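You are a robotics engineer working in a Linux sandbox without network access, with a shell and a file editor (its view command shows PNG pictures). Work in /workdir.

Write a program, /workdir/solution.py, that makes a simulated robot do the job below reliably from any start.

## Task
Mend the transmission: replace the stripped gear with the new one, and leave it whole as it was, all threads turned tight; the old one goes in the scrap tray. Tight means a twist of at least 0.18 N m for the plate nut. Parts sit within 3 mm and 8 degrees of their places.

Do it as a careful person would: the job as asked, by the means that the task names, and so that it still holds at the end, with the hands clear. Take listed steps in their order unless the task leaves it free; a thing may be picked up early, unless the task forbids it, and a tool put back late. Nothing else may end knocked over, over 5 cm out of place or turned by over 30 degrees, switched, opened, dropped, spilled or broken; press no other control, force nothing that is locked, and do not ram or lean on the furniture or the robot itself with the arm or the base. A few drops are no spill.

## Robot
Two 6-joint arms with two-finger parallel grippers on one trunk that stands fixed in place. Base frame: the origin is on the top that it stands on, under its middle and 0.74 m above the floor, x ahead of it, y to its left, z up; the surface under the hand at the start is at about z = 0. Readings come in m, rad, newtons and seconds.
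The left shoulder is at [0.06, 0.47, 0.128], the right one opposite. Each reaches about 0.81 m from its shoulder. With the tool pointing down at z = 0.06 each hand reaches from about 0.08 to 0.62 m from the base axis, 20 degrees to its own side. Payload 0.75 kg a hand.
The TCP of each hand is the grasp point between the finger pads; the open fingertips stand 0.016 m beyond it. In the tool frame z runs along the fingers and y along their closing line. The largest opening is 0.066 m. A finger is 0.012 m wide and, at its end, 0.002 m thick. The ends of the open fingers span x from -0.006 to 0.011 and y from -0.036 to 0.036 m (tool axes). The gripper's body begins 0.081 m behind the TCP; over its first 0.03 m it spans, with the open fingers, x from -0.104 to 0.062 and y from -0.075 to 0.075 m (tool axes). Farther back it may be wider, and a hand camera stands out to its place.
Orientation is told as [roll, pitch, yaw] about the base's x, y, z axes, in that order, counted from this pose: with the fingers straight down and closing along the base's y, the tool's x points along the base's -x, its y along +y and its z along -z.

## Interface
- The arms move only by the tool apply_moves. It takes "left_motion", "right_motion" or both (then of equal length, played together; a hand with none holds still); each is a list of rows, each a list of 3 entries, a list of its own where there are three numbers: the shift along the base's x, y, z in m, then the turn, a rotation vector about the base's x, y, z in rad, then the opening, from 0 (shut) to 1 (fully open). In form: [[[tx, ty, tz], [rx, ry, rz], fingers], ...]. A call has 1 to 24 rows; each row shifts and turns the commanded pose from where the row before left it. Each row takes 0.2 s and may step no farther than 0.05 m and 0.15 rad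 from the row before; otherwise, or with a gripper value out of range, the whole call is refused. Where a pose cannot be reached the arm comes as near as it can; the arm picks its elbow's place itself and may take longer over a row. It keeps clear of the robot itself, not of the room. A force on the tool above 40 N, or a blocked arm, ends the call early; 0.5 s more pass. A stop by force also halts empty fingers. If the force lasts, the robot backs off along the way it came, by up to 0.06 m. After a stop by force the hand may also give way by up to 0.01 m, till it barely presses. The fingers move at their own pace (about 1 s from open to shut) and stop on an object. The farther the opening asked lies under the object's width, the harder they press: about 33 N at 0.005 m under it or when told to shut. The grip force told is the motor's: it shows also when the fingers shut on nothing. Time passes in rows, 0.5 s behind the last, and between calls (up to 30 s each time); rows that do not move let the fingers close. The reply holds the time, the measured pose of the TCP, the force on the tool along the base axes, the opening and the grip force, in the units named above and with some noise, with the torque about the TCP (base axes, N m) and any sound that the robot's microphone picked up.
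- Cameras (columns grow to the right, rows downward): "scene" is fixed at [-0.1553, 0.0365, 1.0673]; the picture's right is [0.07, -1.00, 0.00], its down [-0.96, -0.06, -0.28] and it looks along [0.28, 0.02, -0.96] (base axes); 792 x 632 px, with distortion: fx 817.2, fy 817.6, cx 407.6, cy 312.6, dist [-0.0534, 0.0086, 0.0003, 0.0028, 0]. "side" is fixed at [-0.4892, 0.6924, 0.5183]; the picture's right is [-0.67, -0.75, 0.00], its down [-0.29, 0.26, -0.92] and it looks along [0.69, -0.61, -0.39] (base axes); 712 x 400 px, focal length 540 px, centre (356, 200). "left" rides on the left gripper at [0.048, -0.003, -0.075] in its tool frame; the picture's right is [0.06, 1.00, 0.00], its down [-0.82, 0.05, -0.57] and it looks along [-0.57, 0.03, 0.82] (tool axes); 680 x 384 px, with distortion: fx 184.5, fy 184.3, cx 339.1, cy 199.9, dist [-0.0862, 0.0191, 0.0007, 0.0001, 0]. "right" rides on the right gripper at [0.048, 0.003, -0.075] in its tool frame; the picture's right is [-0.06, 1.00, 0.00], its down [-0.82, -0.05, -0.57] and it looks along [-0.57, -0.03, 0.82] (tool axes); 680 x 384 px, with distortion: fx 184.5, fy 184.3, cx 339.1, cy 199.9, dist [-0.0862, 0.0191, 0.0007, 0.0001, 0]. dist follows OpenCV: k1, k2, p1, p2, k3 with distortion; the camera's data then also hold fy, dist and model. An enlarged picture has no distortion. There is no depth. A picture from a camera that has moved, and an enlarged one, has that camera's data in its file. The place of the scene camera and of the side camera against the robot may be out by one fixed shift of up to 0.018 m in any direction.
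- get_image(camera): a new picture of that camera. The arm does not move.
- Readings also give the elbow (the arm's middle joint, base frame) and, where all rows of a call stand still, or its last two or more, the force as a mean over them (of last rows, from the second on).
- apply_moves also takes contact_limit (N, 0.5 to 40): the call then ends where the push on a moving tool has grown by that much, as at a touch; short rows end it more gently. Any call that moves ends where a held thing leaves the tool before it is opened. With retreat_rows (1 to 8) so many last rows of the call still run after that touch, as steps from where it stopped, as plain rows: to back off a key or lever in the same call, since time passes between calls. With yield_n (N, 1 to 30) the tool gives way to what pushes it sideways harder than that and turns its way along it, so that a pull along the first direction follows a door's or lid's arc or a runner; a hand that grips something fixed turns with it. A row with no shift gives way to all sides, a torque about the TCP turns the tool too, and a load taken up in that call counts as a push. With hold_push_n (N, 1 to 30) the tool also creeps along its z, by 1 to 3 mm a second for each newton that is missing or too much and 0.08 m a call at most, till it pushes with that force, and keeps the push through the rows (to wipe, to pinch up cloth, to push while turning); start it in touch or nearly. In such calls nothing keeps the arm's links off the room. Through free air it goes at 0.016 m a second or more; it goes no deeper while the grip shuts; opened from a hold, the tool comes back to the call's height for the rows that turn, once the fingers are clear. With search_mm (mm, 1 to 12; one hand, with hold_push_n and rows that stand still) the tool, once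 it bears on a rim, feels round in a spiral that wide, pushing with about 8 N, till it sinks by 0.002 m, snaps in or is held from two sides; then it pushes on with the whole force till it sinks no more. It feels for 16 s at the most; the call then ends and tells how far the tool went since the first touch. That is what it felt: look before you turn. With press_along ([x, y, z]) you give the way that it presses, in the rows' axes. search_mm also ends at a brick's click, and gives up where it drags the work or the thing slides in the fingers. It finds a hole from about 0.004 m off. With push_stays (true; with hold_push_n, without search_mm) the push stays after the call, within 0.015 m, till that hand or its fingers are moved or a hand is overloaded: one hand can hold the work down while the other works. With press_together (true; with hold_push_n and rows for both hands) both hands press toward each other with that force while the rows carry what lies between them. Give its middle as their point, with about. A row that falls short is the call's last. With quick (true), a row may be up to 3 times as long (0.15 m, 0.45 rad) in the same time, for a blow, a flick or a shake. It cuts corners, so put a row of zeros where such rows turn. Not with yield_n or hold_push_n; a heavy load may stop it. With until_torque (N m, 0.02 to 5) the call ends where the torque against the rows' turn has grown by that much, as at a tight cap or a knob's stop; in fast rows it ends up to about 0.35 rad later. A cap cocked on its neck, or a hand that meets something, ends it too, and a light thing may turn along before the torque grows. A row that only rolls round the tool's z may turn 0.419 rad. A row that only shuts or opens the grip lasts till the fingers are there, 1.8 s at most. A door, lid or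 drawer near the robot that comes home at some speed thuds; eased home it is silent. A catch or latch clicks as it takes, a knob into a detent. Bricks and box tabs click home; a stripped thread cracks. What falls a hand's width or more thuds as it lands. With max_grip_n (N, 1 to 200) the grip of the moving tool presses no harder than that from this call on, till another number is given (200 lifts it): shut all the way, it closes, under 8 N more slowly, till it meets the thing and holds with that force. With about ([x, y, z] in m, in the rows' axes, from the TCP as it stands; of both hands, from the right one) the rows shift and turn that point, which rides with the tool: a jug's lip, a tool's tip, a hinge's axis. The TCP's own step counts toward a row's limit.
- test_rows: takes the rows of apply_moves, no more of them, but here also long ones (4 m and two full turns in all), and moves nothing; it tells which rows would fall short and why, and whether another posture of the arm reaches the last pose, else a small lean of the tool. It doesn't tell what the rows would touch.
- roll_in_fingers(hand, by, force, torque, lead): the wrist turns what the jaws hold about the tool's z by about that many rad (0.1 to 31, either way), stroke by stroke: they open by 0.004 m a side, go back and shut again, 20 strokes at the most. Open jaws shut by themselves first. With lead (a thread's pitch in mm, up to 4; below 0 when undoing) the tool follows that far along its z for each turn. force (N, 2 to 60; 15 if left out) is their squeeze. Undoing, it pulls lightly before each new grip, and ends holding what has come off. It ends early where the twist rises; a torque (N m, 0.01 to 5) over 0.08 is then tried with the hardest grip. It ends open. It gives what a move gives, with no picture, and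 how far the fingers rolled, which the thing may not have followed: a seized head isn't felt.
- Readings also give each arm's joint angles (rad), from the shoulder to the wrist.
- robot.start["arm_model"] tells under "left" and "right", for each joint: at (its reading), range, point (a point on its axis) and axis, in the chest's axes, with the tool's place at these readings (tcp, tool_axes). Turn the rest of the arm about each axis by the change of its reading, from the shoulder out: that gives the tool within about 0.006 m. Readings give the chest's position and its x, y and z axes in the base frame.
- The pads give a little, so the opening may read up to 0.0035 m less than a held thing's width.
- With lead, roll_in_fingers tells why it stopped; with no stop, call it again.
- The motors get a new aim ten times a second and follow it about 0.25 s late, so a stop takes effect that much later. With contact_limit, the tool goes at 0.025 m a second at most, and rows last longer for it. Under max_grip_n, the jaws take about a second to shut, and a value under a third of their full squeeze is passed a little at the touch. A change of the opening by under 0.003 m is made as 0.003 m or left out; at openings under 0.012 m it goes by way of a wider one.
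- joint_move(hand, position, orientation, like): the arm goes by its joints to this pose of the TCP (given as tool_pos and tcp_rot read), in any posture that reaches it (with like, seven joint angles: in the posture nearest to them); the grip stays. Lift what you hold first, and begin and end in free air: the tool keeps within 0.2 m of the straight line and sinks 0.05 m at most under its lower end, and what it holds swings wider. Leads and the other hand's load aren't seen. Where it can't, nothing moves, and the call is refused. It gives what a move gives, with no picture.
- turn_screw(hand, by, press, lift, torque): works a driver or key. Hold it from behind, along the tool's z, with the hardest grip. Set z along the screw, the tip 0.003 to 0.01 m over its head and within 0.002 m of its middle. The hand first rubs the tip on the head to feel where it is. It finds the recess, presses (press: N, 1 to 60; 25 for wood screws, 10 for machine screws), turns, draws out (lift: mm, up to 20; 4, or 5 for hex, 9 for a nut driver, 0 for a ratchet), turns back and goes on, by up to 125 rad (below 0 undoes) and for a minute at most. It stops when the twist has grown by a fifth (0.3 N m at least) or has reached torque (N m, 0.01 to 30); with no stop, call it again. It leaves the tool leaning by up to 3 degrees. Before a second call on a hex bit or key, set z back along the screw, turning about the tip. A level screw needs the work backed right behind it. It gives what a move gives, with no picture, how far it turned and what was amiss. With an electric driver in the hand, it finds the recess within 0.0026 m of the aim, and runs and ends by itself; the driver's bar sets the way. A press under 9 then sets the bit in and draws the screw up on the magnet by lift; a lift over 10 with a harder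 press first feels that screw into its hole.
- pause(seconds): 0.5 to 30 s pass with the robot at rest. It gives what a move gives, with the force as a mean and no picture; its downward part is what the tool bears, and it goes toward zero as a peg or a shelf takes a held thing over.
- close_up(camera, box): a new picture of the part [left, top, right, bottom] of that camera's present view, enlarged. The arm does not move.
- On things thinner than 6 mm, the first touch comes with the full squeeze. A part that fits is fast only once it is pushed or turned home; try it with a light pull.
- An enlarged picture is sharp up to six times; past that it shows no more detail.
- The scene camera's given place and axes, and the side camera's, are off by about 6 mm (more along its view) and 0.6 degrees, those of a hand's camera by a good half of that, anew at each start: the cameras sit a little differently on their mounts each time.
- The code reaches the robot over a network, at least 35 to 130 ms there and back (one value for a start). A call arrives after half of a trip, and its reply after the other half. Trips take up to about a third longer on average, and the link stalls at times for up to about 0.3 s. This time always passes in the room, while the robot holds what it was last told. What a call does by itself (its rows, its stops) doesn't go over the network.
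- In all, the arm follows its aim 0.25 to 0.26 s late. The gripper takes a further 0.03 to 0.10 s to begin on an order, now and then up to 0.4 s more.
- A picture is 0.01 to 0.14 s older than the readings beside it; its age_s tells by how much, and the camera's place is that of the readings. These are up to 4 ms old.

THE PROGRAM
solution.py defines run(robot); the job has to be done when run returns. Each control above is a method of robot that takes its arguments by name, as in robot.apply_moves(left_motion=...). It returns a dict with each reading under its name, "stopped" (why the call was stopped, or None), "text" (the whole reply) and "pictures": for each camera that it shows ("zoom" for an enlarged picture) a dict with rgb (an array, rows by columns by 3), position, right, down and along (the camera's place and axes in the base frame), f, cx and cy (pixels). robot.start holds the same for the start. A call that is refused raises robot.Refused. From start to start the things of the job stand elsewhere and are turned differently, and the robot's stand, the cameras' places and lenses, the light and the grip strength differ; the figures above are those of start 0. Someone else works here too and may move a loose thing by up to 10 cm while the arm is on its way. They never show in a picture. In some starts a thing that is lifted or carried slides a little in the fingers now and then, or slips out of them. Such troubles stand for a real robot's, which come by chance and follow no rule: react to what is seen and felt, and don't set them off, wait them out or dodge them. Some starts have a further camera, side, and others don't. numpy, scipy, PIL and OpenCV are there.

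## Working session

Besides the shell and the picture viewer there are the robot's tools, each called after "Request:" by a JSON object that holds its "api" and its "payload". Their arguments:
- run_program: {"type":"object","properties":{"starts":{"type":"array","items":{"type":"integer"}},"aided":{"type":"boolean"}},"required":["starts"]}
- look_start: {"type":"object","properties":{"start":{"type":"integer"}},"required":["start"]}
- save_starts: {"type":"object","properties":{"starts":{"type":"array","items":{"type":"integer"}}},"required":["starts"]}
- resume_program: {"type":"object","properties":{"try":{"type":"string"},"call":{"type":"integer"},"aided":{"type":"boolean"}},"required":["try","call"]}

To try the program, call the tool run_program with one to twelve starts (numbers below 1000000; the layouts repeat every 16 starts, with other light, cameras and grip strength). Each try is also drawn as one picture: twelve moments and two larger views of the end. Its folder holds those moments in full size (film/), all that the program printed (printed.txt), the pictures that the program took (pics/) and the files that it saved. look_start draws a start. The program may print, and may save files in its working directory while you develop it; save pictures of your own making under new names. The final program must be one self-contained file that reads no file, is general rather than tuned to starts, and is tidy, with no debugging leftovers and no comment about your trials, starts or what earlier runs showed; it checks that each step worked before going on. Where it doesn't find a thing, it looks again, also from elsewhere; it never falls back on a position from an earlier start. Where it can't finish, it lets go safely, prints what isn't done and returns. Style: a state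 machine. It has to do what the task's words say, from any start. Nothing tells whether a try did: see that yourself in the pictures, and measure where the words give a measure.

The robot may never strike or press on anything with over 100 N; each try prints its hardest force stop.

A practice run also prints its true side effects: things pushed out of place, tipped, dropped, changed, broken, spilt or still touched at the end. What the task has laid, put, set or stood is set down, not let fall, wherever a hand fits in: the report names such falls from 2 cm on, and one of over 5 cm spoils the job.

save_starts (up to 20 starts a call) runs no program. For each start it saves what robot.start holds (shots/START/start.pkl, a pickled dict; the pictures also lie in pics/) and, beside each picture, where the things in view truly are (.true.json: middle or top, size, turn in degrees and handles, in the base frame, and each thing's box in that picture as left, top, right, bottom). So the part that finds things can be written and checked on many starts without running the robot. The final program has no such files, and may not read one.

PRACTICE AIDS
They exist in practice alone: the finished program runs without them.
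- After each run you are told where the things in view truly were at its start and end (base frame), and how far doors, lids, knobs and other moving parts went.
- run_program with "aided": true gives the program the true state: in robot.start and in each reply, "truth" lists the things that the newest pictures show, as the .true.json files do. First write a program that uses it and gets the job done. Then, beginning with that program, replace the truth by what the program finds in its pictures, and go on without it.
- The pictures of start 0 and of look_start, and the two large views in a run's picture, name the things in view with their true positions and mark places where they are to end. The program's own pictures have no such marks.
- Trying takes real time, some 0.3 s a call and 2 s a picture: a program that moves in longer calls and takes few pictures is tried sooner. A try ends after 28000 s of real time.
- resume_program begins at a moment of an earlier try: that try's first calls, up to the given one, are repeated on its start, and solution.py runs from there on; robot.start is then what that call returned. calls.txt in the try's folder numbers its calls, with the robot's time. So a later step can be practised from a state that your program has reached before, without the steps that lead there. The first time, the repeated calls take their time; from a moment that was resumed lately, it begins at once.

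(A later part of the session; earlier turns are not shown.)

Request:
{"api": "run_program", "payload": {"starts": [151,152,153,154,155,157,158,159,160,161,162,163]}}

```text
start 151: the program ran to its end; ended at 1130 s after 802 calls; force stops 0; side effects: none; picture: runs/034_start151/film.png
truly, at the start (base frame, m): lower sleeve middle [0.14, 0.036, 0.077], turned -90.0 degrees; new gear middle [0.113, 0.305, 0.006], turned -131.0 degrees; brass pinion middle [0.14, 0.074, 0.094], turned -90.0 degrees; output gear middle [0.14, 0.036, 0.09], turned -90.0 degrees; bearing plate middle [0.14, 0.06, 0.112], turned -90.0 degrees; output pulley middle [0.14, 0.036, 0.126], turned -90.0 degrees; plate nut middle [0.14, 0.146, 0.127], turned -90.0 degrees; plate nut middle [0.14, -0.026, 0.127], turned -90.0 degrees; shaft keeper middle [0.14, 0.036, 0.144], turned -90.0 degrees; stripped gear middle [0.14, 0.074, 0.076], turned -90.0 degrees; scrap tray top [0.225, -0.22, 0.004], turned -90.0 degrees; leaflet middle [0.306, 0.349, 0.133], turned -90.0 degrees; scrap tray middle [0.225, -0.22, 0.013], turned -90.0 degrees; pine blank middle [0.4, -0.24, 0.01], turned 91.0 degrees; driver chuck middle [0.45, 0.281, 0.028], turned to 0.0 degrees (shut 0.0, open 360.0); wood screw middle [0.57, -0.09, 0.076], turned to 0.0 degrees (shut 0.0, open 3240.0)
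truly, at the end (base frame, m): lower sleeve middle [0.14, 0.036, 0.077], turned -90.0 degrees; new gear middle [0.14, 0.074, 0.076], turned -150.0 degrees; brass pinion middle [0.14, 0.074, 0.094], turned -90.0 degrees; output gear middle [0.14, 0.036, 0.09], turned -90.0 degrees; bearing plate middle [0.139, 0.06, 0.112], turned -90.0 degrees; output pulley middle [0.14, 0.036, 0.126], turned -90.0 degrees; plate nut middle [0.14, 0.146, 0.127], turned 152.0 degrees; plate nut middle [0.14, -0.026, 0.127], turned 28.0 degrees; shaft keeper middle [0.14, 0.036, 0.144], turned -90.0 degrees; stripped gear middle [0.223, -0.219, 0.01], turned 109.0 degrees; scrap tray top [0.225, -0.219, 0.004], turned -90.0 degrees; leaflet middle [0.306, 0.349, 0.133], turned -90.0 degrees; scrap tray middle [0.225, -0.219, 0.013], turned -90.0 degrees; pine blank middle [0.4, -0.35, 0.01], turned 83.0 degrees; pine blank middle [0.4, -0.24, 0.01], turned 91.0 degrees; driver chuck middle [0.45, 0.281, 0.028], turned to 0.0 degrees (shut 0.0, open 360.0)
truly, parts that move: driver chuck turns from 0 (shut) to 360 (open) degrees: 0 at the start, 0 to 0 on the way, 0 at the end; wood screw turns from 0 (shut) to 3240 (open) degrees: 0 at the start, 0 to 0 on the way, 0 at the end; wood screw turns from 0 (shut) to 3240 (open) degrees: 0 at the start, 0 to 0 on the way, 0 at the end; wood screw turns from 0 (shut) to 3240 (open) degrees: 0 at the start, 0 to 0 on the way, 0 at the end; cordless driver trigger slides from 0 (shut) to 7 (open) mm: -0 at the start, -0 to -0 on the way, -0 at the end
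The transmission is mended and the stripped gear lies in the scrap tray.
calls 803 real 1288 s

start 152: the program ran to its end; ended at 1196 s after 891 calls; force stops 0; side effects: none; picture: runs/034_start152/film.png
truly, at the start (base frame, m): lower sleeve middle [0.14, 0.036, 0.077], turned -90.0 degrees; new gear middle [0.067, 0.325, 0.006], turned 55.0 degrees; brass pinion middle [0.14, 0.074, 0.094], turned -90.0 degrees; output gear middle [0.14, 0.036, 0.09], turned -90.0 degrees; bearing plate middle [0.14, 0.06, 0.112], turned -90.0 degrees; output pulley middle [0.14, 0.036, 0.126], turned -90.0 degrees; plate nut middle [0.14, 0.146, 0.127], turned -90.0 degrees; plate nut middle [0.14, -0.026, 0.127], turned -90.0 degrees; shaft keeper middle [0.14, 0.036, 0.144], turned -90.0 degrees; stripped gear middle [0.14, 0.074, 0.076], turned -90.0 degrees; scrap tray top [0.225, -0.22, 0.004], turned -90.0 degrees; leaflet middle [0.291, 0.326, 0.133], turned -89.0 degrees; scrap tray middle [0.225, -0.22, 0.013], turned -90.0 degrees; cordless driver middle [0.533, 0.187, 0.028], turned 90.0 degrees; pine blank middle [0.4, -0.24, 0.01], turned 91.0 degrees; drill battery pack middle [0.61, 0.165, 0.039], turned 90.0 degrees
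truly, at the end (base frame, m): lower sleeve middle [0.14, 0.036, 0.077], turned -90.0 degrees; new gear middle [0.14, 0.074, 0.076], turned 30.0 degrees; brass pinion middle [0.14, 0.074, 0.094], turned -90.0 degrees; output gear middle [0.14, 0.036, 0.09], turned -90.0 degrees; bearing plate middle [0.14, 0.061, 0.112], turned -90.0 degrees; output pulley middle [0.14, 0.035, 0.126], turned -90.0 degrees; plate nut middle [0.14, 0.146, 0.127], turned 159.0 degrees; plate nut middle [0.14, -0.026, 0.127], turned 18.0 degrees; shaft keeper middle [0.14, 0.036, 0.144], turned -45.0 degrees; stripped gear middle [0.226, -0.213, 0.01], turned 116.0 degrees; scrap tray top [0.225, -0.22, 0.004], turned -90.0 degrees; leaflet middle [0.291, 0.326, 0.133], turned -89.0 degrees; scrap tray middle [0.225, -0.22, 0.013], turned -90.0 degrees; pine blank middle [0.4, -0.35, 0.01], turned 83.0 degrees; pine blank middle [0.4, -0.24, 0.01], turned 91.0 degrees
truly, parts that move: wood screw turns from 0 (shut) to 3240 (open) degrees: 0 at the start, 0 to 0 on the way, 0 at the end; wood screw turns from 0 (shut) to 3240 (open) degrees: 0 at the start, 0 to 0 on the way, 0 at the end; wood screw turns from 0 (shut) to 3240 (open) degrees: 0 at the start, 0 to 0 on the way, 0 at the end; cordless driver trigger slides from 0 (shut) to 7 (open) mm: -0 at the start, -0 to -0 on the way, -0 at the end
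check_grasp: the left nut slipped out
lift_off: the right arm was stopped: stopped in row 2 (right hand): the held thing left the tool; the commanded pose is now the measured one
The transmission is mended and the stripped gear lies in the scrap tray.
calls 892 real 1292 s

start 153: the program ran to its end; ended at 1152 s after 831 calls; force stops 0; side effects: none; picture: runs/034_start153/film.png
truly, at the start (base frame, m): lower sleeve middle [0.14, 0.036, 0.077], turned -90.0 degrees; new gear middle [0.009, 0.259, 0.006], turned 140.0 degrees; brass pinion middle [0.14, 0.074, 0.094], turned -90.0 degrees; output gear middle [0.14, 0.036, 0.09], turned -90.0 degrees; gear spacer middle [0.14, 0.036, 0.102], turned -90.0 degrees; bearing plate middle [0.14, 0.06, 0.112], turned -90.0 degrees; output pulley middle [0.14, 0.036, 0.126], turned -90.0 degrees; plate nut middle [0.14, 0.146, 0.127], turned -90.0 degrees; plate nut middle [0.14, -0.026, 0.127], turned -90.0 degrees; shaft keeper middle [0.14, 0.036, 0.144], turned -90.0 degrees; stripped gear middle [0.14, 0.074, 0.076], turned -90.0 degrees; scrap tray top [0.225, -0.22, 0.004], turned -90.0 degrees; scrap tray middle [0.225, -0.22, 0.013], turned -90.0 degrees; leaflet middle [0.293, 0.345, 0.133], turned -89.0 degrees; pine blank middle [0.4, -0.24, 0.01], turned 91.0 degrees; cordless driver trigger middle [0.496, 0.187, 0.028], slid to -0.0 (shut 0.0, open 0.007)
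truly, at the end (base frame, m): lower sleeve middle [0.14, 0.036, 0.077], turned -90.0 degrees; new gear middle [0.14, 0.074, 0.076], turned 150.0 degrees; brass pinion middle [0.14, 0.074, 0.094], turned -90.0 degrees; output gear middle [0.14, 0.036, 0.09], turned -90.0 degrees; gear spacer middle [0.14, 0.035, 0.102], turned -115.0 degrees; bearing plate middle [0.14, 0.06, 0.112], turned -90.0 degrees; output pulley middle [0.14, 0.036, 0.126], turned -90.0 degrees; plate nut middle [0.14, 0.146, 0.127], turned 133.0 degrees; plate nut middle [0.14, -0.026, 0.127], turned 16.0 degrees; shaft keeper middle [0.14, 0.036, 0.144], turned -45.0 degrees; stripped gear middle [0.226, -0.211, 0.01], turned 110.0 degrees; scrap tray top [0.225, -0.22, 0.004], turned -90.0 degrees; leaflet middle [0.293, 0.345, 0.133], turned -89.0 degrees; scrap tray middle [0.225, -0.22, 0.013], turned -90.0 degrees; pine blank middle [0.4, -0.35, 0.01], turned 83.0 degrees; pine blank middle [0.4, -0.24, 0.01], turned 91.0 degrees
truly, parts that move: cordless driver trigger slides from 0 (shut) to 7 (open) mm: -0 at the start, -0 to -0 on the way, -0 at the end; wood screw turns from 0 (shut) to 3240 (open) degrees: 0 at the start, 0 to 0 on the way, 0 at the end; driver chuck turns from 0 (shut) to 360 (open) degrees: 0 at the start, 0 to 0 on the way, 0 at the end
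The transmission is mended and the stripped gear lies in the scrap tray.
calls 832 real 1251 s

start 154: the program ran to its end; ended at 1112 s after 826 calls; force stops 0; side effects: none; picture: runs/034_start154/film.png
truly, at the start (base frame, m): lower sleeve middle [0.14, 0.036, 0.077], turned -90.0 degrees; new gear middle [-0.006, 0.241, 0.006], turned 58.0 degrees; brass pinion middle [0.14, 0.074, 0.094], turned -90.0 degrees; output gear middle [0.14, 0.036, 0.09], turned -90.0 degrees; gear spacer middle [0.14, 0.036, 0.102], turned -90.0 degrees; bearing plate middle [0.14, 0.06, 0.112], turned -90.0 degrees; output pulley middle [0.14, 0.036, 0.126], turned -90.0 degrees; plate nut middle [0.14, 0.146, 0.127], turned -90.0 degrees; plate nut middle [0.14, -0.026, 0.127], turned -90.0 degrees; shaft keeper middle [0.14, 0.036, 0.144], turned -90.0 degrees; stripped gear middle [0.14, 0.074, 0.076], turned -90.0 degrees; scrap tray top [0.225, -0.22, 0.004], turned -90.0 degrees; leaflet middle [0.29, 0.339, 0.133], turned -86.0 degrees; driver chuck middle [0.45, 0.281, 0.028], turned to 0.0 degrees (shut 0.0, open 360.0); cordless driver middle [0.533, 0.187, 0.028], turned 90.0 degrees; pine blank middle [0.4, -0.35, 0.01], turned 83.0 degrees
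truly, at the end (base frame, m): lower sleeve middle [0.14, 0.036, 0.077], turned -90.0 degrees; new gear middle [0.14, 0.073, 0.076], turned 150.0 degrees; brass pinion middle [0.14, 0.074, 0.094], turned -90.0 degrees; output gear middle [0.14, 0.036, 0.09], turned -90.0 degrees; gear spacer middle [0.14, 0.036, 0.102], turned -90.0 degrees; bearing plate middle [0.14, 0.06, 0.112], turned -90.0 degrees; output pulley middle [0.14, 0.035, 0.126], turned -89.0 degrees; plate nut middle [0.14, 0.146, 0.127], turned 163.0 degrees; plate nut middle [0.14, -0.026, 0.127], turned 18.0 degrees; shaft keeper middle [0.14, 0.036, 0.144], turned -90.0 degrees; stripped gear middle [0.225, -0.21, 0.01], turned 110.0 degrees; scrap tray top [0.225, -0.22, 0.004], turned -90.0 degrees; leaflet middle [0.29, 0.339, 0.133], turned -86.0 degrees; scrap tray middle [0.225, -0.22, 0.013], turned -90.0 degrees; pine blank middle [0.4, -0.35, 0.01], turned 83.0 degrees; pine blank middle [0.4, -0.24, 0.01], turned 91.0 degrees
truly, parts that move: driver chuck turns from 0 (shut) to 360 (open) degrees: 0 at the start, 0 to 0 on the way, 0 at the end; cordless driver trigger slides from 0 (shut) to 7 (open) mm: -0 at the start, -0 to -0 on the way, -0 at the end
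pick_up: the new gear is not where it lay
pick_up: the left arm was stopped: stopped in row 4 (left hand): the held thing left the tool; the commanded pose is now the measured one
The transmission is mended and the stripped gear lies in the scrap tray.
calls 827 real 1213 s

start 155: the program ran to its end; ended at 1109 s after 821 calls; force stops 0; side effects: none; picture: runs/034_start155/film.png
truly, at the start (base frame, m): new gear middle [0.007, 0.294, 0.006], turned -174.0 degrees; brass pinion middle [0.14, 0.074, 0.094], turned -90.0 degrees; output gear middle [0.14, 0.036, 0.09], turned -90.0 degrees; bearing plate middle [0.14, 0.06, 0.112], turned -90.0 degrees; output pulley middle [0.14, 0.036, 0.126], turned -90.0 degrees; plate nut middle [0.14, 0.146, 0.127], turned -90.0 degrees; plate nut middle [0.14, -0.026, 0.127], turned -90.0 degrees; shaft keeper middle [0.14, 0.036, 0.144], turned -90.0 degrees; stripped gear middle [0.14, 0.074, 0.076], turned -90.0 degrees; scrap tray top [0.225, -0.22, 0.004], turned -90.0 degrees; leaflet middle [0.309, 0.335, 0.133], turned -90.0 degrees; scrap tray middle [0.225, -0.22, 0.013], turned -90.0 degrees; pine blank middle [0.4, -0.24, 0.01], turned 91.0 degrees; cordless driver middle [0.533, 0.187, 0.028], turned 90.0 degrees; pine blank middle [0.4, -0.35, 0.01], turned 83.0 degrees; drill battery pack middle [0.61, 0.165, 0.039], turned 90.0 degrees
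truly, at the end (base frame, m): new gear middle [0.14, 0.073, 0.076], turned -150.0 degrees; brass pinion middle [0.14, 0.073, 0.094], turned -90.0 degrees; output gear middle [0.14, 0.036, 0.09], turned -90.0 degrees; bearing plate middle [0.14, 0.061, 0.112], turned -90.0 degrees; output pulley middle [0.14, 0.036, 0.126], turned -90.0 degrees; plate nut middle [0.14, 0.146, 0.127], turned 161.0 degrees; plate nut middle [0.14, -0.026, 0.127], turned 23.0 degrees; shaft keeper middle [0.14, 0.036, 0.144], turned -90.0 degrees; stripped gear middle [0.226, -0.211, 0.01], turned 116.0 degrees; scrap tray top [0.226, -0.219, 0.004], turned -90.0 degrees; leaflet middle [0.309, 0.335, 0.133], turned -90.0 degrees; scrap tray middle [0.226, -0.219, 0.013], turned -90.0 degrees; pine blank middle [0.4, -0.24, 0.01], turned 91.0 degrees; pine blank middle [0.4, -0.35, 0.01], turned 83.0 degrees; cordless driver trigger middle [0.496, 0.187, 0.028], slid to -0.0 (shut 0.0, open 0.007); parts bin middle [0.207, -0.675, 0.045], turned 145.0 degrees
truly, parts that move: cordless driver trigger slides from 0 (shut) to 7 (open) mm: -0 at the start, -0 to -0 on the way, -0 at the end
lift_off: the right arm was stopped: stopped in row 1 (right hand): the held thing left the tool; the commanded pose is now the measured one
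The transmission is mended and the stripped gear lies in the scrap tray.
calls 822 real 1182 s

start 157: the program ran to its end; ended at 1221 s after 854 calls; force stops 0; side effects: none; picture: runs/034_start157/film.png
truly, at the start (base frame, m): new gear middle [0.066, 0.318, 0.006], turned 89.0 degrees; brass pinion middle [0.14, 0.074, 0.094], turned -90.0 degrees; output gear middle [0.14, 0.036, 0.09], turned -90.0 degrees; bearing plate middle [0.14, 0.06, 0.112], turned -90.0 degrees; output pulley middle [0.14, 0.036, 0.126], turned -90.0 degrees; plate nut middle [0.14, 0.146, 0.127], turned -90.0 degrees; plate nut middle [0.14, -0.026, 0.127], turned -90.0 degrees; shaft keeper middle [0.14, 0.036, 0.144], turned -90.0 degrees; stripped gear middle [0.14, 0.074, 0.076], turned -90.0 degrees; scrap tray top [0.225, -0.22, 0.004], turned -90.0 degrees; leaflet middle [0.294, 0.337, 0.133], turned -87.0 degrees; pine blank middle [0.4, -0.35, 0.01], turned 83.0 degrees; wood block middle [0.226, -0.7, 0.039], turned -125.0 degrees; parts bin middle [0.207, -0.675, 0.045], turned 145.0 degrees; wood block middle [0.177, -0.666, 0.023], turned -125.0 degrees; driver chuck middle [0.45, 0.281, 0.028], turned to 0.0 degrees (shut 0.0, open 360.0)
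truly, at the end (base frame, m): new gear middle [0.14, 0.074, 0.076], turned 30.0 degrees; brass pinion middle [0.14, 0.074, 0.094], turned -90.0 degrees; output gear middle [0.14, 0.036, 0.09], turned -90.0 degrees; bearing plate middle [0.14, 0.06, 0.112], turned -90.0 degrees; output pulley middle [0.14, 0.036, 0.126], turned -90.0 degrees; plate nut middle [0.14, 0.146, 0.127], turned 152.0 degrees; plate nut middle [0.14, -0.026, 0.127], turned -169.0 degrees; shaft keeper middle [0.14, 0.036, 0.144], turned -90.0 degrees; stripped gear middle [0.226, -0.211, 0.01], turned 110.0 degrees; scrap tray top [0.225, -0.219, 0.004], turned -90.0 degrees; leaflet middle [0.294, 0.337, 0.133], turned -87.0 degrees; scrap tray middle [0.225, -0.219, 0.013], turned -90.0 degrees; pine blank middle [0.4, -0.24, 0.01], turned 91.0 degrees; pine blank middle [0.4, -0.35, 0.01], turned 83.0 degrees; wood block middle [0.177, -0.666, 0.023], turned -125.0 degrees; parts bin middle [0.207, -0.675, 0.045], turned 145.0 degrees
truly, parts that move: driver chuck turns from 0 (shut) to 360 (open) degrees: 0 at the start, 0 to 0 on the way, 0 at the end; wood screw turns from 0 (shut) to 3240 (open) degrees: 0 at the start, 0 to 0 on the way, 0 at the end; cordless driver trigger slides from 0 (shut) to 7 (open) mm: -0 at the start, -0 to -0 on the way, -0 at the end
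The transmission is mended and the stripped gear lies in the scrap tray.
calls 855 real 1299 s

start 158: the program ran to its end; ended at 1062 s after 801 calls; force stops 0; side effects: none; picture: runs/034_start158/film.png
truly, at the start (base frame, m): new gear middle [0.088, 0.27, 0.006], turned 91.0 degrees; brass pinion middle [0.14, 0.074, 0.094], turned -90.0 degrees; output gear middle [0.14, 0.036, 0.09], turned -90.0 degrees; bearing plate middle [0.14, 0.06, 0.112], turned -90.0 degrees; output pulley middle [0.14, 0.036, 0.126], turned -90.0 degrees; plate nut middle [0.14, 0.146, 0.127], turned -90.0 degrees; plate nut middle [0.14, -0.026, 0.127], turned -90.0 degrees; shaft keeper middle [0.14, 0.036, 0.144], turned -90.0 degrees; stripped gear middle [0.14, 0.074, 0.076], turned -90.0 degrees; scrap tray top [0.225, -0.22, 0.004], turned -90.0 degrees; leaflet middle [0.295, 0.309, 0.133], turned -93.0 degrees; scrap tray middle [0.225, -0.22, 0.013], turned -90.0 degrees; pine blank middle [0.4, -0.24, 0.01], turned 91.0 degrees; cordless driver trigger middle [0.496, 0.187, 0.028], slid to -0.0 (shut 0.0, open 0.007); cordless driver middle [0.533, 0.187, 0.028], turned 90.0 degrees; driver chuck middle [0.45, 0.281, 0.028], turned to 0.0 degrees (shut 0.0, open 360.0)
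truly, at the end (base frame, m): new gear middle [0.14, 0.073, 0.076], turned 90.0 degrees; brass pinion middle [0.14, 0.073, 0.094], turned -90.0 degrees; output gear middle [0.14, 0.036, 0.09], turned -90.0 degrees; bearing plate middle [0.14, 0.06, 0.112], turned -90.0 degrees; output pulley middle [0.14, 0.036, 0.126], turned -91.0 degrees; plate nut middle [0.14, 0.146, 0.127], turned 159.0 degrees; plate nut middle [0.14, -0.026, 0.127], turned 61.0 degrees; shaft keeper middle [0.14, 0.036, 0.144], turned 0.0 degrees; stripped gear middle [0.228, -0.212, 0.01], turned 113.0 degrees; scrap tray top [0.226, -0.219, 0.004], turned -90.0 degrees; leaflet middle [0.295, 0.309, 0.133], turned -93.0 degrees; scrap tray middle [0.226, -0.219, 0.013], turned -90.0 degrees; pine blank middle [0.4, -0.24, 0.01], turned 91.0 degrees; pine blank middle [0.4, -0.35, 0.01], turned 83.0 degrees; driver chuck middle [0.45, 0.281, 0.028], turned to 0.0 degrees (shut 0.0, open 360.0); wood block middle [0.177, -0.666, 0.023], turned -125.0 degrees
truly, parts that move: cordless driver trigger slides from 0 (shut) to 7 (open) mm: -0 at the start, -0 to -0 on the way, -0 at the end; driver chuck turns from 0 (shut) to 360 (open) degrees: 0 at the start, 0 to 0 on the way, 0 at the end; wood screw turns from 0 (shut) to 3240 (open) degrees: 0 at the start, 0 to 0 on the way, 0 at the end
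The transmission is mended and the stripped gear lies in the scrap tray.
calls 802 real 1160 s

start 159: the program ran to its end; ended at 567 s after 484 calls; force stops 0; side effects: none; picture: runs/034_start159/film.png
truly, at the start (base frame, m): lower sleeve middle [0.14, 0.036, 0.077], turned -90.0 degrees; new gear middle [0.027, 0.19, 0.006], turned -70.0 degrees; brass pinion middle [0.14, 0.074, 0.094], turned -90.0 degrees; output gear middle [0.14, 0.036, 0.09], turned -90.0 degrees; bearing plate middle [0.14, 0.06, 0.112], turned -90.0 degrees; output pulley middle [0.14, 0.036, 0.126], turned -90.0 degrees; plate nut middle [0.14, 0.146, 0.127], turned -90.0 degrees; plate nut middle [0.14, -0.026, 0.127], turned -90.0 degrees; shaft keeper middle [0.14, 0.036, 0.144], turned -90.0 degrees; stripped gear middle [0.14, 0.074, 0.076], turned -90.0 degrees; scrap tray top [0.225, -0.22, 0.004], turned -90.0 degrees; leaflet middle [0.301, 0.257, 0.133], turned -90.0 degrees; scrap tray middle [0.225, -0.22, 0.013], turned -90.0 degrees; pine blank middle [0.4, -0.24, 0.01], turned 91.0 degrees; cordless driver middle [0.533, 0.187, 0.028], turned 90.0 degrees; wood screw middle [0.57, -0.21, 0.076], turned to 0.0 degrees (shut 0.0, open 3240.0)
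truly, at the end (base frame, m): lower sleeve middle [0.14, 0.035, 0.077], turned -90.0 degrees; new gear middle [0.027, 0.19, 0.006], turned -70.0 degrees; brass pinion middle [0.14, 0.074, 0.094], turned -90.0 degrees; output gear middle [0.164, -0.395, 0.022], turned -85.0 degrees; gear spacer middle [0.194, -0.323, 0.005], turned -91.0 degrees; bearing plate middle [0.055, -0.223, 0.005], turned -91.0 degrees; output pulley middle [-0.023, -0.19, 0.009], turned -91.0 degrees; plate nut middle [0.144, 0.286, 0.01], turned -174.0 degrees; plate nut middle [0.115, -0.272, 0.01], turned 88.0 degrees; shaft keeper middle [0.115, -0.183, 0.008], turned -27.0 degrees; stripped gear middle [0.14, 0.074, 0.076], turned -90.0 degrees; scrap tray top [0.225, -0.22, 0.004], turned -90.0 degrees; leaflet middle [0.301, 0.257, 0.133], turned -90.0 degrees; scrap tray middle [0.225, -0.22, 0.013], turned -90.0 degrees; pine blank middle [0.4, -0.24, 0.01], turned 91.0 degrees; wood screw middle [0.57, -0.09, 0.076], turned to 0.0 degrees (shut 0.0, open 3240.0)
truly, parts that move: wood screw turns from 0 (shut) to 3240 (open) degrees: 0 at the start, 0 to 0 on the way, 0 at the end
park: the right arm was stopped: stopped in row 8 (right hand): the held thing left the tool; the commanded pose is now the measured one
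find: the output gear is not to be seen
find: the output gear is not to be seen
find: the output gear is not to be seen
find: the output gear is not to be seen
find: the output gear is not to be seen
calls 485 real 772 s

start 160: the program ran to its end; ended at 1179 s after 833 calls; force stops 0; side effects: none; picture: runs/034_start160/film.png
truly, at the start (base frame, m): new gear middle [-0.012, 0.256, 0.006], turned -105.0 degrees; brass pinion middle [0.14, 0.074, 0.094], turned -90.0 degrees; output gear middle [0.14, 0.036, 0.09], turned -90.0 degrees; bearing plate middle [0.14, 0.06, 0.112], turned -90.0 degrees; output pulley middle [0.14, 0.036, 0.126], turned -90.0 degrees; plate nut middle [0.14, 0.146, 0.127], turned -90.0 degrees; plate nut middle [0.14, -0.026, 0.127], turned -90.0 degrees; shaft keeper middle [0.14, 0.036, 0.144], turned -90.0 degrees; stripped gear middle [0.14, 0.074, 0.076], turned -90.0 degrees; scrap tray top [0.225, -0.22, 0.004], turned -90.0 degrees; leaflet middle [0.307, 0.302, 0.133], turned -91.0 degrees; scrap tray middle [0.225, -0.22, 0.013], turned -90.0 degrees; pine blank middle [0.4, -0.24, 0.01], turned 91.0 degrees; cordless driver trigger middle [0.496, 0.187, 0.028], slid to -0.0 (shut 0.0, open 0.007); wood screw middle [0.57, -0.09, 0.076], turned to 0.0 degrees (shut 0.0, open 3240.0); cordless driver middle [0.533, 0.188, 0.028], turned 90.0 degrees
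truly, at the end (base frame, m): new gear middle [0.14, 0.073, 0.076], turned -90.0 degrees; brass pinion middle [0.14, 0.074, 0.094], turned -90.0 degrees; output gear middle [0.14, 0.036, 0.09], turned -90.0 degrees; bearing plate middle [0.14, 0.06, 0.112], turned -90.0 degrees; output pulley middle [0.14, 0.036, 0.126], turned -90.0 degrees; plate nut middle [0.14, 0.146, 0.127], turned 162.0 degrees; plate nut middle [0.14, -0.026, 0.127], turned 22.0 degrees; shaft keeper middle [0.14, 0.036, 0.144], turned -89.0 degrees; stripped gear middle [0.222, -0.211, 0.01], turned 110.0 degrees; scrap tray top [0.222, -0.223, 0.004], turned -90.0 degrees; leaflet middle [0.307, 0.302, 0.133], turned -91.0 degrees; scrap tray middle [0.222, -0.223, 0.013], turned -90.0 degrees; pine blank middle [0.4, -0.35, 0.01], turned 83.0 degrees; pine blank middle [0.4, -0.24, 0.01], turned 91.0 degrees; parts bin middle [0.207, -0.675, 0.045], turned 145.0 degrees
truly, parts that move: cordless driver trigger slides from 0 (shut) to 7 (open) mm: -0 at the start, -0 to -0 on the way, -0 at the end; wood screw turns from 0 (shut) to 3240 (open) degrees: 0 at the start, 0 to 0 on the way, 0 at the end
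The transmission is mended and the stripped gear lies in the scrap tray.
calls 834 real 1330 s

start 161: the program ran to its end; ended at 1191 s after 851 calls; force stops 0; side effects: none; picture: runs/034_start161/film.png
truly, at the start (base frame, m): new gear middle [0.131, 0.242, 0.006], turned -10.0 degrees; brass pinion middle [0.14, 0.074, 0.094], turned -90.0 degrees; output gear middle [0.14, 0.036, 0.09], turned -90.0 degrees; bearing plate middle [0.14, 0.06, 0.112], turned -90.0 degrees; output pulley middle [0.14, 0.036, 0.126], turned -90.0 degrees; plate nut middle [0.14, 0.146, 0.127], turned -90.0 degrees; plate nut middle [0.14, -0.026, 0.127], turned -90.0 degrees; shaft keeper middle [0.14, 0.036, 0.144], turned -90.0 degrees; stripped gear middle [0.14, 0.074, 0.076], turned -90.0 degrees; scrap tray top [0.225, -0.22, 0.004], turned -90.0 degrees; scrap tray middle [0.225, -0.22, 0.013], turned -90.0 degrees; leaflet middle [0.292, 0.328, 0.133], turned -90.0 degrees; pine blank middle [0.4, -0.24, 0.01], turned 91.0 degrees; cordless driver middle [0.533, 0.187, 0.028], turned 90.0 degrees; wood screw middle [0.57, -0.09, 0.076], turned to 0.0 degrees (shut 0.0, open 3240.0); wood screw middle [0.57, -0.21, 0.076], turned to 0.0 degrees (shut 0.0, open 3240.0)
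truly, at the end (base frame, m): new gear middle [0.14, 0.073, 0.076], turned -30.0 degrees; brass pinion middle [0.14, 0.073, 0.094], turned -90.0 degrees; output gear middle [0.14, 0.036, 0.09], turned -90.0 degrees; bearing plate middle [0.14, 0.06, 0.112], turned -90.0 degrees; output pulley middle [0.14, 0.036, 0.126], turned -90.0 degrees; plate nut middle [0.14, 0.146, 0.127], turned 155.0 degrees; plate nut middle [0.14, -0.026, 0.127], turned 23.0 degrees; shaft keeper middle [0.14, 0.036, 0.144], turned -111.0 degrees; stripped gear middle [0.223, -0.209, 0.01], turned 109.0 degrees; scrap tray top [0.225, -0.22, 0.004], turned -90.0 degrees; leaflet middle [0.292, 0.328, 0.133], turned -90.0 degrees; scrap tray middle [0.225, -0.22, 0.013], turned -90.0 degrees; pine blank middle [0.4, -0.35, 0.01], turned 83.0 degrees; pine blank middle [0.4, -0.24, 0.01], turned 91.0 degrees; parts bin middle [0.207, -0.675, 0.045], turned 145.0 degrees
truly, parts that move: wood screw turns from 0 (shut) to 3240 (open) degrees: 0 at the start, 0 to 0 on the way, 0 at the end; wood screw turns from 0 (shut) to 3240 (open) degrees: 0 at the start, 0 to 0 on the way, 0 at the end; wood screw turns from 0 (shut) to 3240 (open) degrees: 0 at the start, 0 to 0 on the way, 0 at the end; cordless driver trigger slides from 0 (shut) to 7 (open) mm: -0 at the start, -0 to -0 on the way, -0 at the end
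lift_off: the right arm was stopped: stopped in row 3 (right hand): the held thing left the tool; the commanded pose is now the measured one
pick_up: the new gear is not where it lay
The transmission is mended and the stripped gear lies in the scrap tray.
calls 852 real 1358 s

start 162: the program ran to its end; ended at 1026 s after 813 calls; force stops 0; side effects: scrap tray tipped; scrap tray was pushed out of place; picture: runs/034_start162/film.png
truly, at the start (base frame, m): lower sleeve middle [0.14, 0.036, 0.077], turned -90.0 degrees; new gear middle [0.023, 0.311, 0.006], turned -24.0 degrees; brass pinion middle [0.14, 0.074, 0.094], turned -90.0 degrees; output gear middle [0.14, 0.036, 0.09], turned -90.0 degrees; bearing plate middle [0.14, 0.06, 0.112], turned -90.0 degrees; output pulley middle [0.14, 0.036, 0.126], turned -90.0 degrees; plate nut middle [0.14, 0.146, 0.127], turned -90.0 degrees; plate nut middle [0.14, -0.026, 0.127], turned -90.0 degrees; shaft keeper middle [0.14, 0.036, 0.144], turned -90.0 degrees; stripped gear middle [0.14, 0.074, 0.076], turned -90.0 degrees; scrap tray top [0.225, -0.22, 0.004], turned -90.0 degrees; leaflet middle [0.284, 0.321, 0.133], turned -91.0 degrees; scrap tray middle [0.225, -0.22, 0.013], turned -90.0 degrees; pine blank middle [0.4, -0.24, 0.01], turned 91.0 degrees; cordless driver middle [0.533, 0.187, 0.028], turned 90.0 degrees; driver chuck middle [0.45, 0.281, 0.028], turned to 0.0 degrees (shut 0.0, open 360.0)
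truly, at the end (base frame, m): lower sleeve middle [0.14, 0.036, 0.077], turned -90.0 degrees; new gear middle [0.14, 0.074, 0.076], turned 30.0 degrees; brass pinion middle [0.14, 0.074, 0.094], turned -90.0 degrees; output gear middle [0.14, 0.036, 0.09], turned -90.0 degrees; bearing plate middle [0.139, 0.06, 0.112], turned -90.0 degrees; output pulley middle [-0.026, -0.187, 0.009], turned -90.0 degrees; plate nut middle [0.14, 0.146, 0.127], turned -80.0 degrees; plate nut middle [0.102, -0.268, 0.012], turned 77.0 degrees; shaft keeper middle [0.112, -0.178, 0.008], turned 0.0 degrees; stripped gear middle [0.221, 0.085, 0.03], turned 106.0 degrees; scrap tray top [0.2, 0.098, 0.047], turned -87.0 degrees; scrap tray middle [0.207, 0.098, 0.052], turned -87.0 degrees; leaflet middle [0.318, 0.322, 0.133], turned -83.0 degrees; pine blank middle [0.4, -0.24, 0.01], turned 91.0 degrees; cordless driver middle [0.534, 0.187, 0.028], turned 90.0 degrees; wood screw middle [0.57, -0.09, 0.076], turned to 0.0 degrees (shut 0.0, open 3240.0)
truly, parts that move: driver chuck turns from 0 (shut) to 360 (open) degrees: 0 at the start, 0 to 0 on the way, 0 at the end; wood screw turns from 0 (shut) to 3240 (open) degrees: 0 at the start, 0 to 0 on the way, 0 at the end; cordless driver trigger slides from 0 (shut) to 7 (open) mm: -0 at the start, -0 to -0 on the way, -0 at the end
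park: the left arm was stopped: stopped in row 9 (left hand): the held thing left the tool; the commanded pose is now the measured one
lift_off: the right arm was stopped: stopped in row 2 (right hand): the held thing left the tool; the commanded pose is now the measured one
pick_up: the new gear is not where it lay
fit: the right arm was stopped: stopped in row 5 (right hand): the held thing left the tool; the commanded pose is now the measured one
pick_up: the right nut is not where it lay
find: the right nut is not to be seen
calls 814 real 1162 s

start 163: the program ran to its end; ended at 1090 s after 811 calls; force stops 0; side effects: none; picture: runs/034_start163/film.png
truly, at the start (base frame, m): lower sleeve middle [0.14, 0.036, 0.077], turned -90.0 degrees; new gear middle [0.077, 0.296, 0.006], turned 34.0 degrees; brass pinion middle [0.14, 0.074, 0.094], turned -90.0 degrees; output gear middle [0.14, 0.036, 0.09], turned -90.0 degrees; bearing plate middle [0.14, 0.06, 0.112], turned -90.0 degrees; output pulley middle [0.14, 0.036, 0.126], turned -90.0 degrees; plate nut middle [0.14, 0.146, 0.127], turned -90.0 degrees; plate nut middle [0.14, -0.026, 0.127], turned -90.0 degrees; shaft keeper middle [0.14, 0.036, 0.144], turned -90.0 degrees; stripped gear middle [0.14, 0.074, 0.076], turned -90.0 degrees; scrap tray top [0.225, -0.22, 0.004], turned -90.0 degrees; leaflet middle [0.29, 0.317, 0.133], turned -87.0 degrees; pine blank middle [0.4, -0.35, 0.01], turned 83.0 degrees; driver chuck middle [0.45, 0.281, 0.028], turned to 0.0 degrees (shut 0.0, open 360.0); cordless driver middle [0.533, 0.187, 0.028], turned 90.0 degrees; pine blank middle [0.4, -0.24, 0.01], turned 91.0 degrees
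truly, at the end (base frame, m): lower sleeve middle [0.14, 0.036, 0.077], turned -90.0 degrees; new gear middle [0.14, 0.074, 0.076], turned 30.0 degrees; brass pinion middle [0.14, 0.074, 0.094], turned -90.0 degrees; output gear middle [0.14, 0.036, 0.09], turned -90.0 degrees; bearing plate middle [0.14, 0.06, 0.112], turned -90.0 degrees; output pulley middle [0.14, 0.036, 0.126], turned -90.0 degrees; plate nut middle [0.14, 0.146, 0.127], turned 172.0 degrees; plate nut middle [0.14, -0.026, 0.127], turned 70.0 degrees; shaft keeper middle [0.14, 0.036, 0.144], turned 1.0 degrees; stripped gear middle [0.227, -0.212, 0.01], turned 114.0 degrees; scrap tray top [0.225, -0.22, 0.004], turned -90.0 degrees; leaflet middle [0.29, 0.317, 0.133], turned -87.0 degrees; scrap tray middle [0.225, -0.22, 0.013], turned -90.0 degrees; pine blank middle [0.4, -0.35, 0.01], turned 83.0 degrees; pine blank middle [0.4, -0.24, 0.01], turned 91.0 degrees; driver chuck middle [0.45, 0.281, 0.028], turned to 0.0 degrees (shut 0.0, open 360.0)
truly, parts that move: driver chuck turns from 0 (shut) to 360 (open) degrees: 0 at the start, 0 to 0 on the way, 0 at the end; wood screw turns from 0 (shut) to 3240 (open) degrees: 0 at the start, 0 to 0 on the way, 0 at the end; cordless driver trigger slides from 0 (shut) to 7 (open) mm: -0 at the start, -0 to -0 on the way, -0 at the end
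The transmission is mended and the stripped gear lies in the scrap tray.
calls 812 real 1263 s
```

```bash
cd /workdir && grep -n '!!!!!' runs/034_start162/log.txt | cut -c1-200; awk '/===== .* pick_up right nut/{f=1} f' runs/034_start162/log.txt | cut -c1-330 | head -70
```

```text
104:!!!!! 96 park the left arm was stopped: stopped in row 9 (left hand): the held thing left the tool; the commanded pose is now the measured one
435:!!!!! 390 lift_off the right arm was stopped: stopped in row 2 (right hand): the held thing left the tool; the commanded pose is now the measured one
521:!!!!! 465 pick_up the new gear is not where it lay
741:!!!!! 648 fit the right arm was stopped: stopped in row 5 (right hand): the held thing left the tool; the commanded pose is now the measured one
893:!!!!! 780 pick_up the right nut is not where it lay
926:!!!!! 814 find the right nut is not to be seen
===== 776 pick_up right nut
777 r travel<pick_up t1008 [ 113.3 -270.2  187.7] [ 0.   0.5 89.5] lag [ 1.1  1.8 -0.8] F [-0.1, 0.4, 2.4] Mz 0.0 w 0.0391 0.0 ['head pan, tilt: [0.154, 1.206]']
779 r pick_up t1010 [ 114.6 -271.8   78.3] [-0.1  0.3 89.6] lag [ 2.   2.2 -1.4] F [0.5, 0.7, 2.8] Mz -0.03 w 0.0391 0.1 ['head pan, tilt: [0.154, 1.206]']
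780     sight_lying right nut False share 0.22 n 17 strain 0.0 fits 1 1.0s moved [0. 0. 0.] [0. 0. 0.]
!!!!! 780 pick_up the right nut is not where it lay
===== 780 recover right nut
781 r rise<recover t1012 [ 115.2 -271.5  191.8] [ 0.  -0.4 89.8] lag [1.1 3.3 6.8] F [0.4, 0.6, -2.6] Mz 0.02 w 0.0391 0.0 ['head pan, tilt: [0.154, 1.206]']
===== 781 choose right nut
===== 781 find right nut
782 r travel<look_round<search t1013 [ 114.6 -267.5  229.5] [-0.2  0.2 90.3] lag [2.1 2.4 4.4] F [-0.5, -3.5, -4.0] Mz -0.01 w 0.066 0.2 ['head pan, tilt: [0.154, 1.206]']
784     sight_lying right nut False share 0.10 n 8 strain 0.2 fits 1 0.8s moved [0. 0. 0.] [0. 0. 0.]
785     sight_lying right nut False share 0.24 n 16 strain 1.3 fits 1 0.9s moved [0. 0. 0.] [0. 0. 0.]
786     sight_lying right nut False share 0.14 n 11 strain 0.1 fits 1 1.0s moved [0. 0. 0.] [0. 0. 0.]
787     sight_lying right nut False share 0.29 n 23 strain 0.0 fits 1 0.7s moved [0. 0. 0.] [0. 0. 0.]
788 r travel<look_round<search t1015 [  79.3 -247.9  229.2] [ 0.1  0.  89.8] lag [1.6 3.7 5. ] F [0.6, -3.5, -2.4] Mz 0.0 w 0.066 0.0 ['head pan, tilt: [0.154, 1.206]']
790     sight_lying right nut False share 0.25 n 20 strain 0.6 fits 1 1.0s moved [0. 0. 0.] [0. 0. 0.]
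791     sight_lying right nut False share 0.09 n 7 strain 0.0 fits 1 0.9s moved [0. 0. 0.] [0. 0. 0.]
792     sight_lying right nut False share 0.24 n 19 strain 0.0 fits 1 0.9s moved [0. 0. 0.] [0. 0. 0.]
793     sight_lying right nut False share 0.07 n 6 strain 0.1 fits 1 0.7s moved [0. 0. 0.] [0. 0. 0.]
794 r travel<look_round<search t1016 [ 142.  -248.8  190. ] [-0.   0.2 89.8] lag [ 1.7 -2.  -1.4] F [-0.4, 0.7, 1.8] Mz 0.0 w 0.066 0.2 ['head pan, tilt: [0.154, 1.206]']
795 r travel<look_round<search t1018 [ 151.  -102.8  232.5] [ 0.2  0.  89.8] lag [0.6 3.8 4.6] F [-0.7, -6.3, -2.9] Mz 0.02 w 0.066 0.0 ['head pan, tilt: [0.154, 1.206]']
797     sight_lying right nut False share 0.15 n 12 strain 0.3 fits 1 0.9s moved [0. 0. 0.] [0. 0. 0.]
798     sight_lying right nut False share 0.13 n 10 strain 0.1 fits 1 0.9s moved [0. 0. 0.] [0. 0. 0.]
799     sight_lying right nut False share 0.37 n 29 strain 0.1 fits 1 1.0s moved [0. 0. 0.] [0. 0. 0.]
800     sight_lying right nut False share 0.09 n 7 strain 0.1 fits 1 0.8s moved [0. 0. 0.] [0. 0. 0.]
801 r travel<look_round<search t1020 [ 140.7 -249.3  188.7] [-0.2 -0.4 89.8] lag [ 1.7 -2.   3.6] F [1.5, 4.3, 1.8] Mz -0.03 w 0.066 0.0 ['head pan, tilt: [0.154, 1.206]']
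802 r travel<look_round<search t1022 [ 200.3 -248.9  229.7] [-0.   0.1 90.3] lag [ 2.3 -0.3  5. ] F [-1.9, -2.9, -3.3] Mz -0.02 w 0.066 0.1 ['head pan, tilt: [0.154, 1.206]']
804     sight_lying right nut False share 0.25 n 20 strain 0.1 fits 1 0.8s moved [0. 0. 0.] [0. 0. 0.]
805     sight_lying right nut False share 0.23 n 18 strain 0.1 fits 1 0.7s moved [0. 0. 0.] [0. 0. 0.]
806     sight_lying right nut False share 0.29 n 23 strain 0.1 fits 1 0.9s moved [0. 0. 0.] [0. 0. 0.]
807     sight_lying right nut False share 0.11 n 9 strain 0.1 fits 1 0.7s moved [0. 0. 0.] [0. 0. 0.]
808 r travel<look_round<search t1024 [ 140.6 -250.1  190.7] [ 0.1 -0.2 90. ] lag [-1.  -0.9  2.4] F [0.8, 3.6, 1.8] Mz 0.02 w 0.066 0.1 ['head pan, tilt: [0.154, 1.206]']
809 r travel<look_round<search t1026 [220.4  -0.1 232.3] [-0.1  0.2 90.1] lag [ 0.5 -0.5  6.3] F [-2.0, -8.9, -4.8] Mz 0.04 w 0.066 0.0 ['head pan, tilt: [0.154, 1.206]']
811     sight_lying right nut False share 0.22 n 17 strain 0.1 fits 1 0.9s moved [0. 0. 0.] [0. 0. 0.]
812     sight_lying right nut False share 0.19 n 15 strain 0.3 fits 1 1.0s moved [0. 0. 0.] [0. 0. 0.]
813     sight_lying right nut False share 0.22 n 17 strain 0.0 fits 1 0.7s moved [0. 0. 0.] [0. 0. 0.]
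814     sight_lying right nut False share 0.19 n 15 strain 0.8 fits 1 1.3s moved [0. 0. 0.] [0. 0. 0.]
!!!!! 814 find the right nut is not to be seen
===== 814 recover right nut
```

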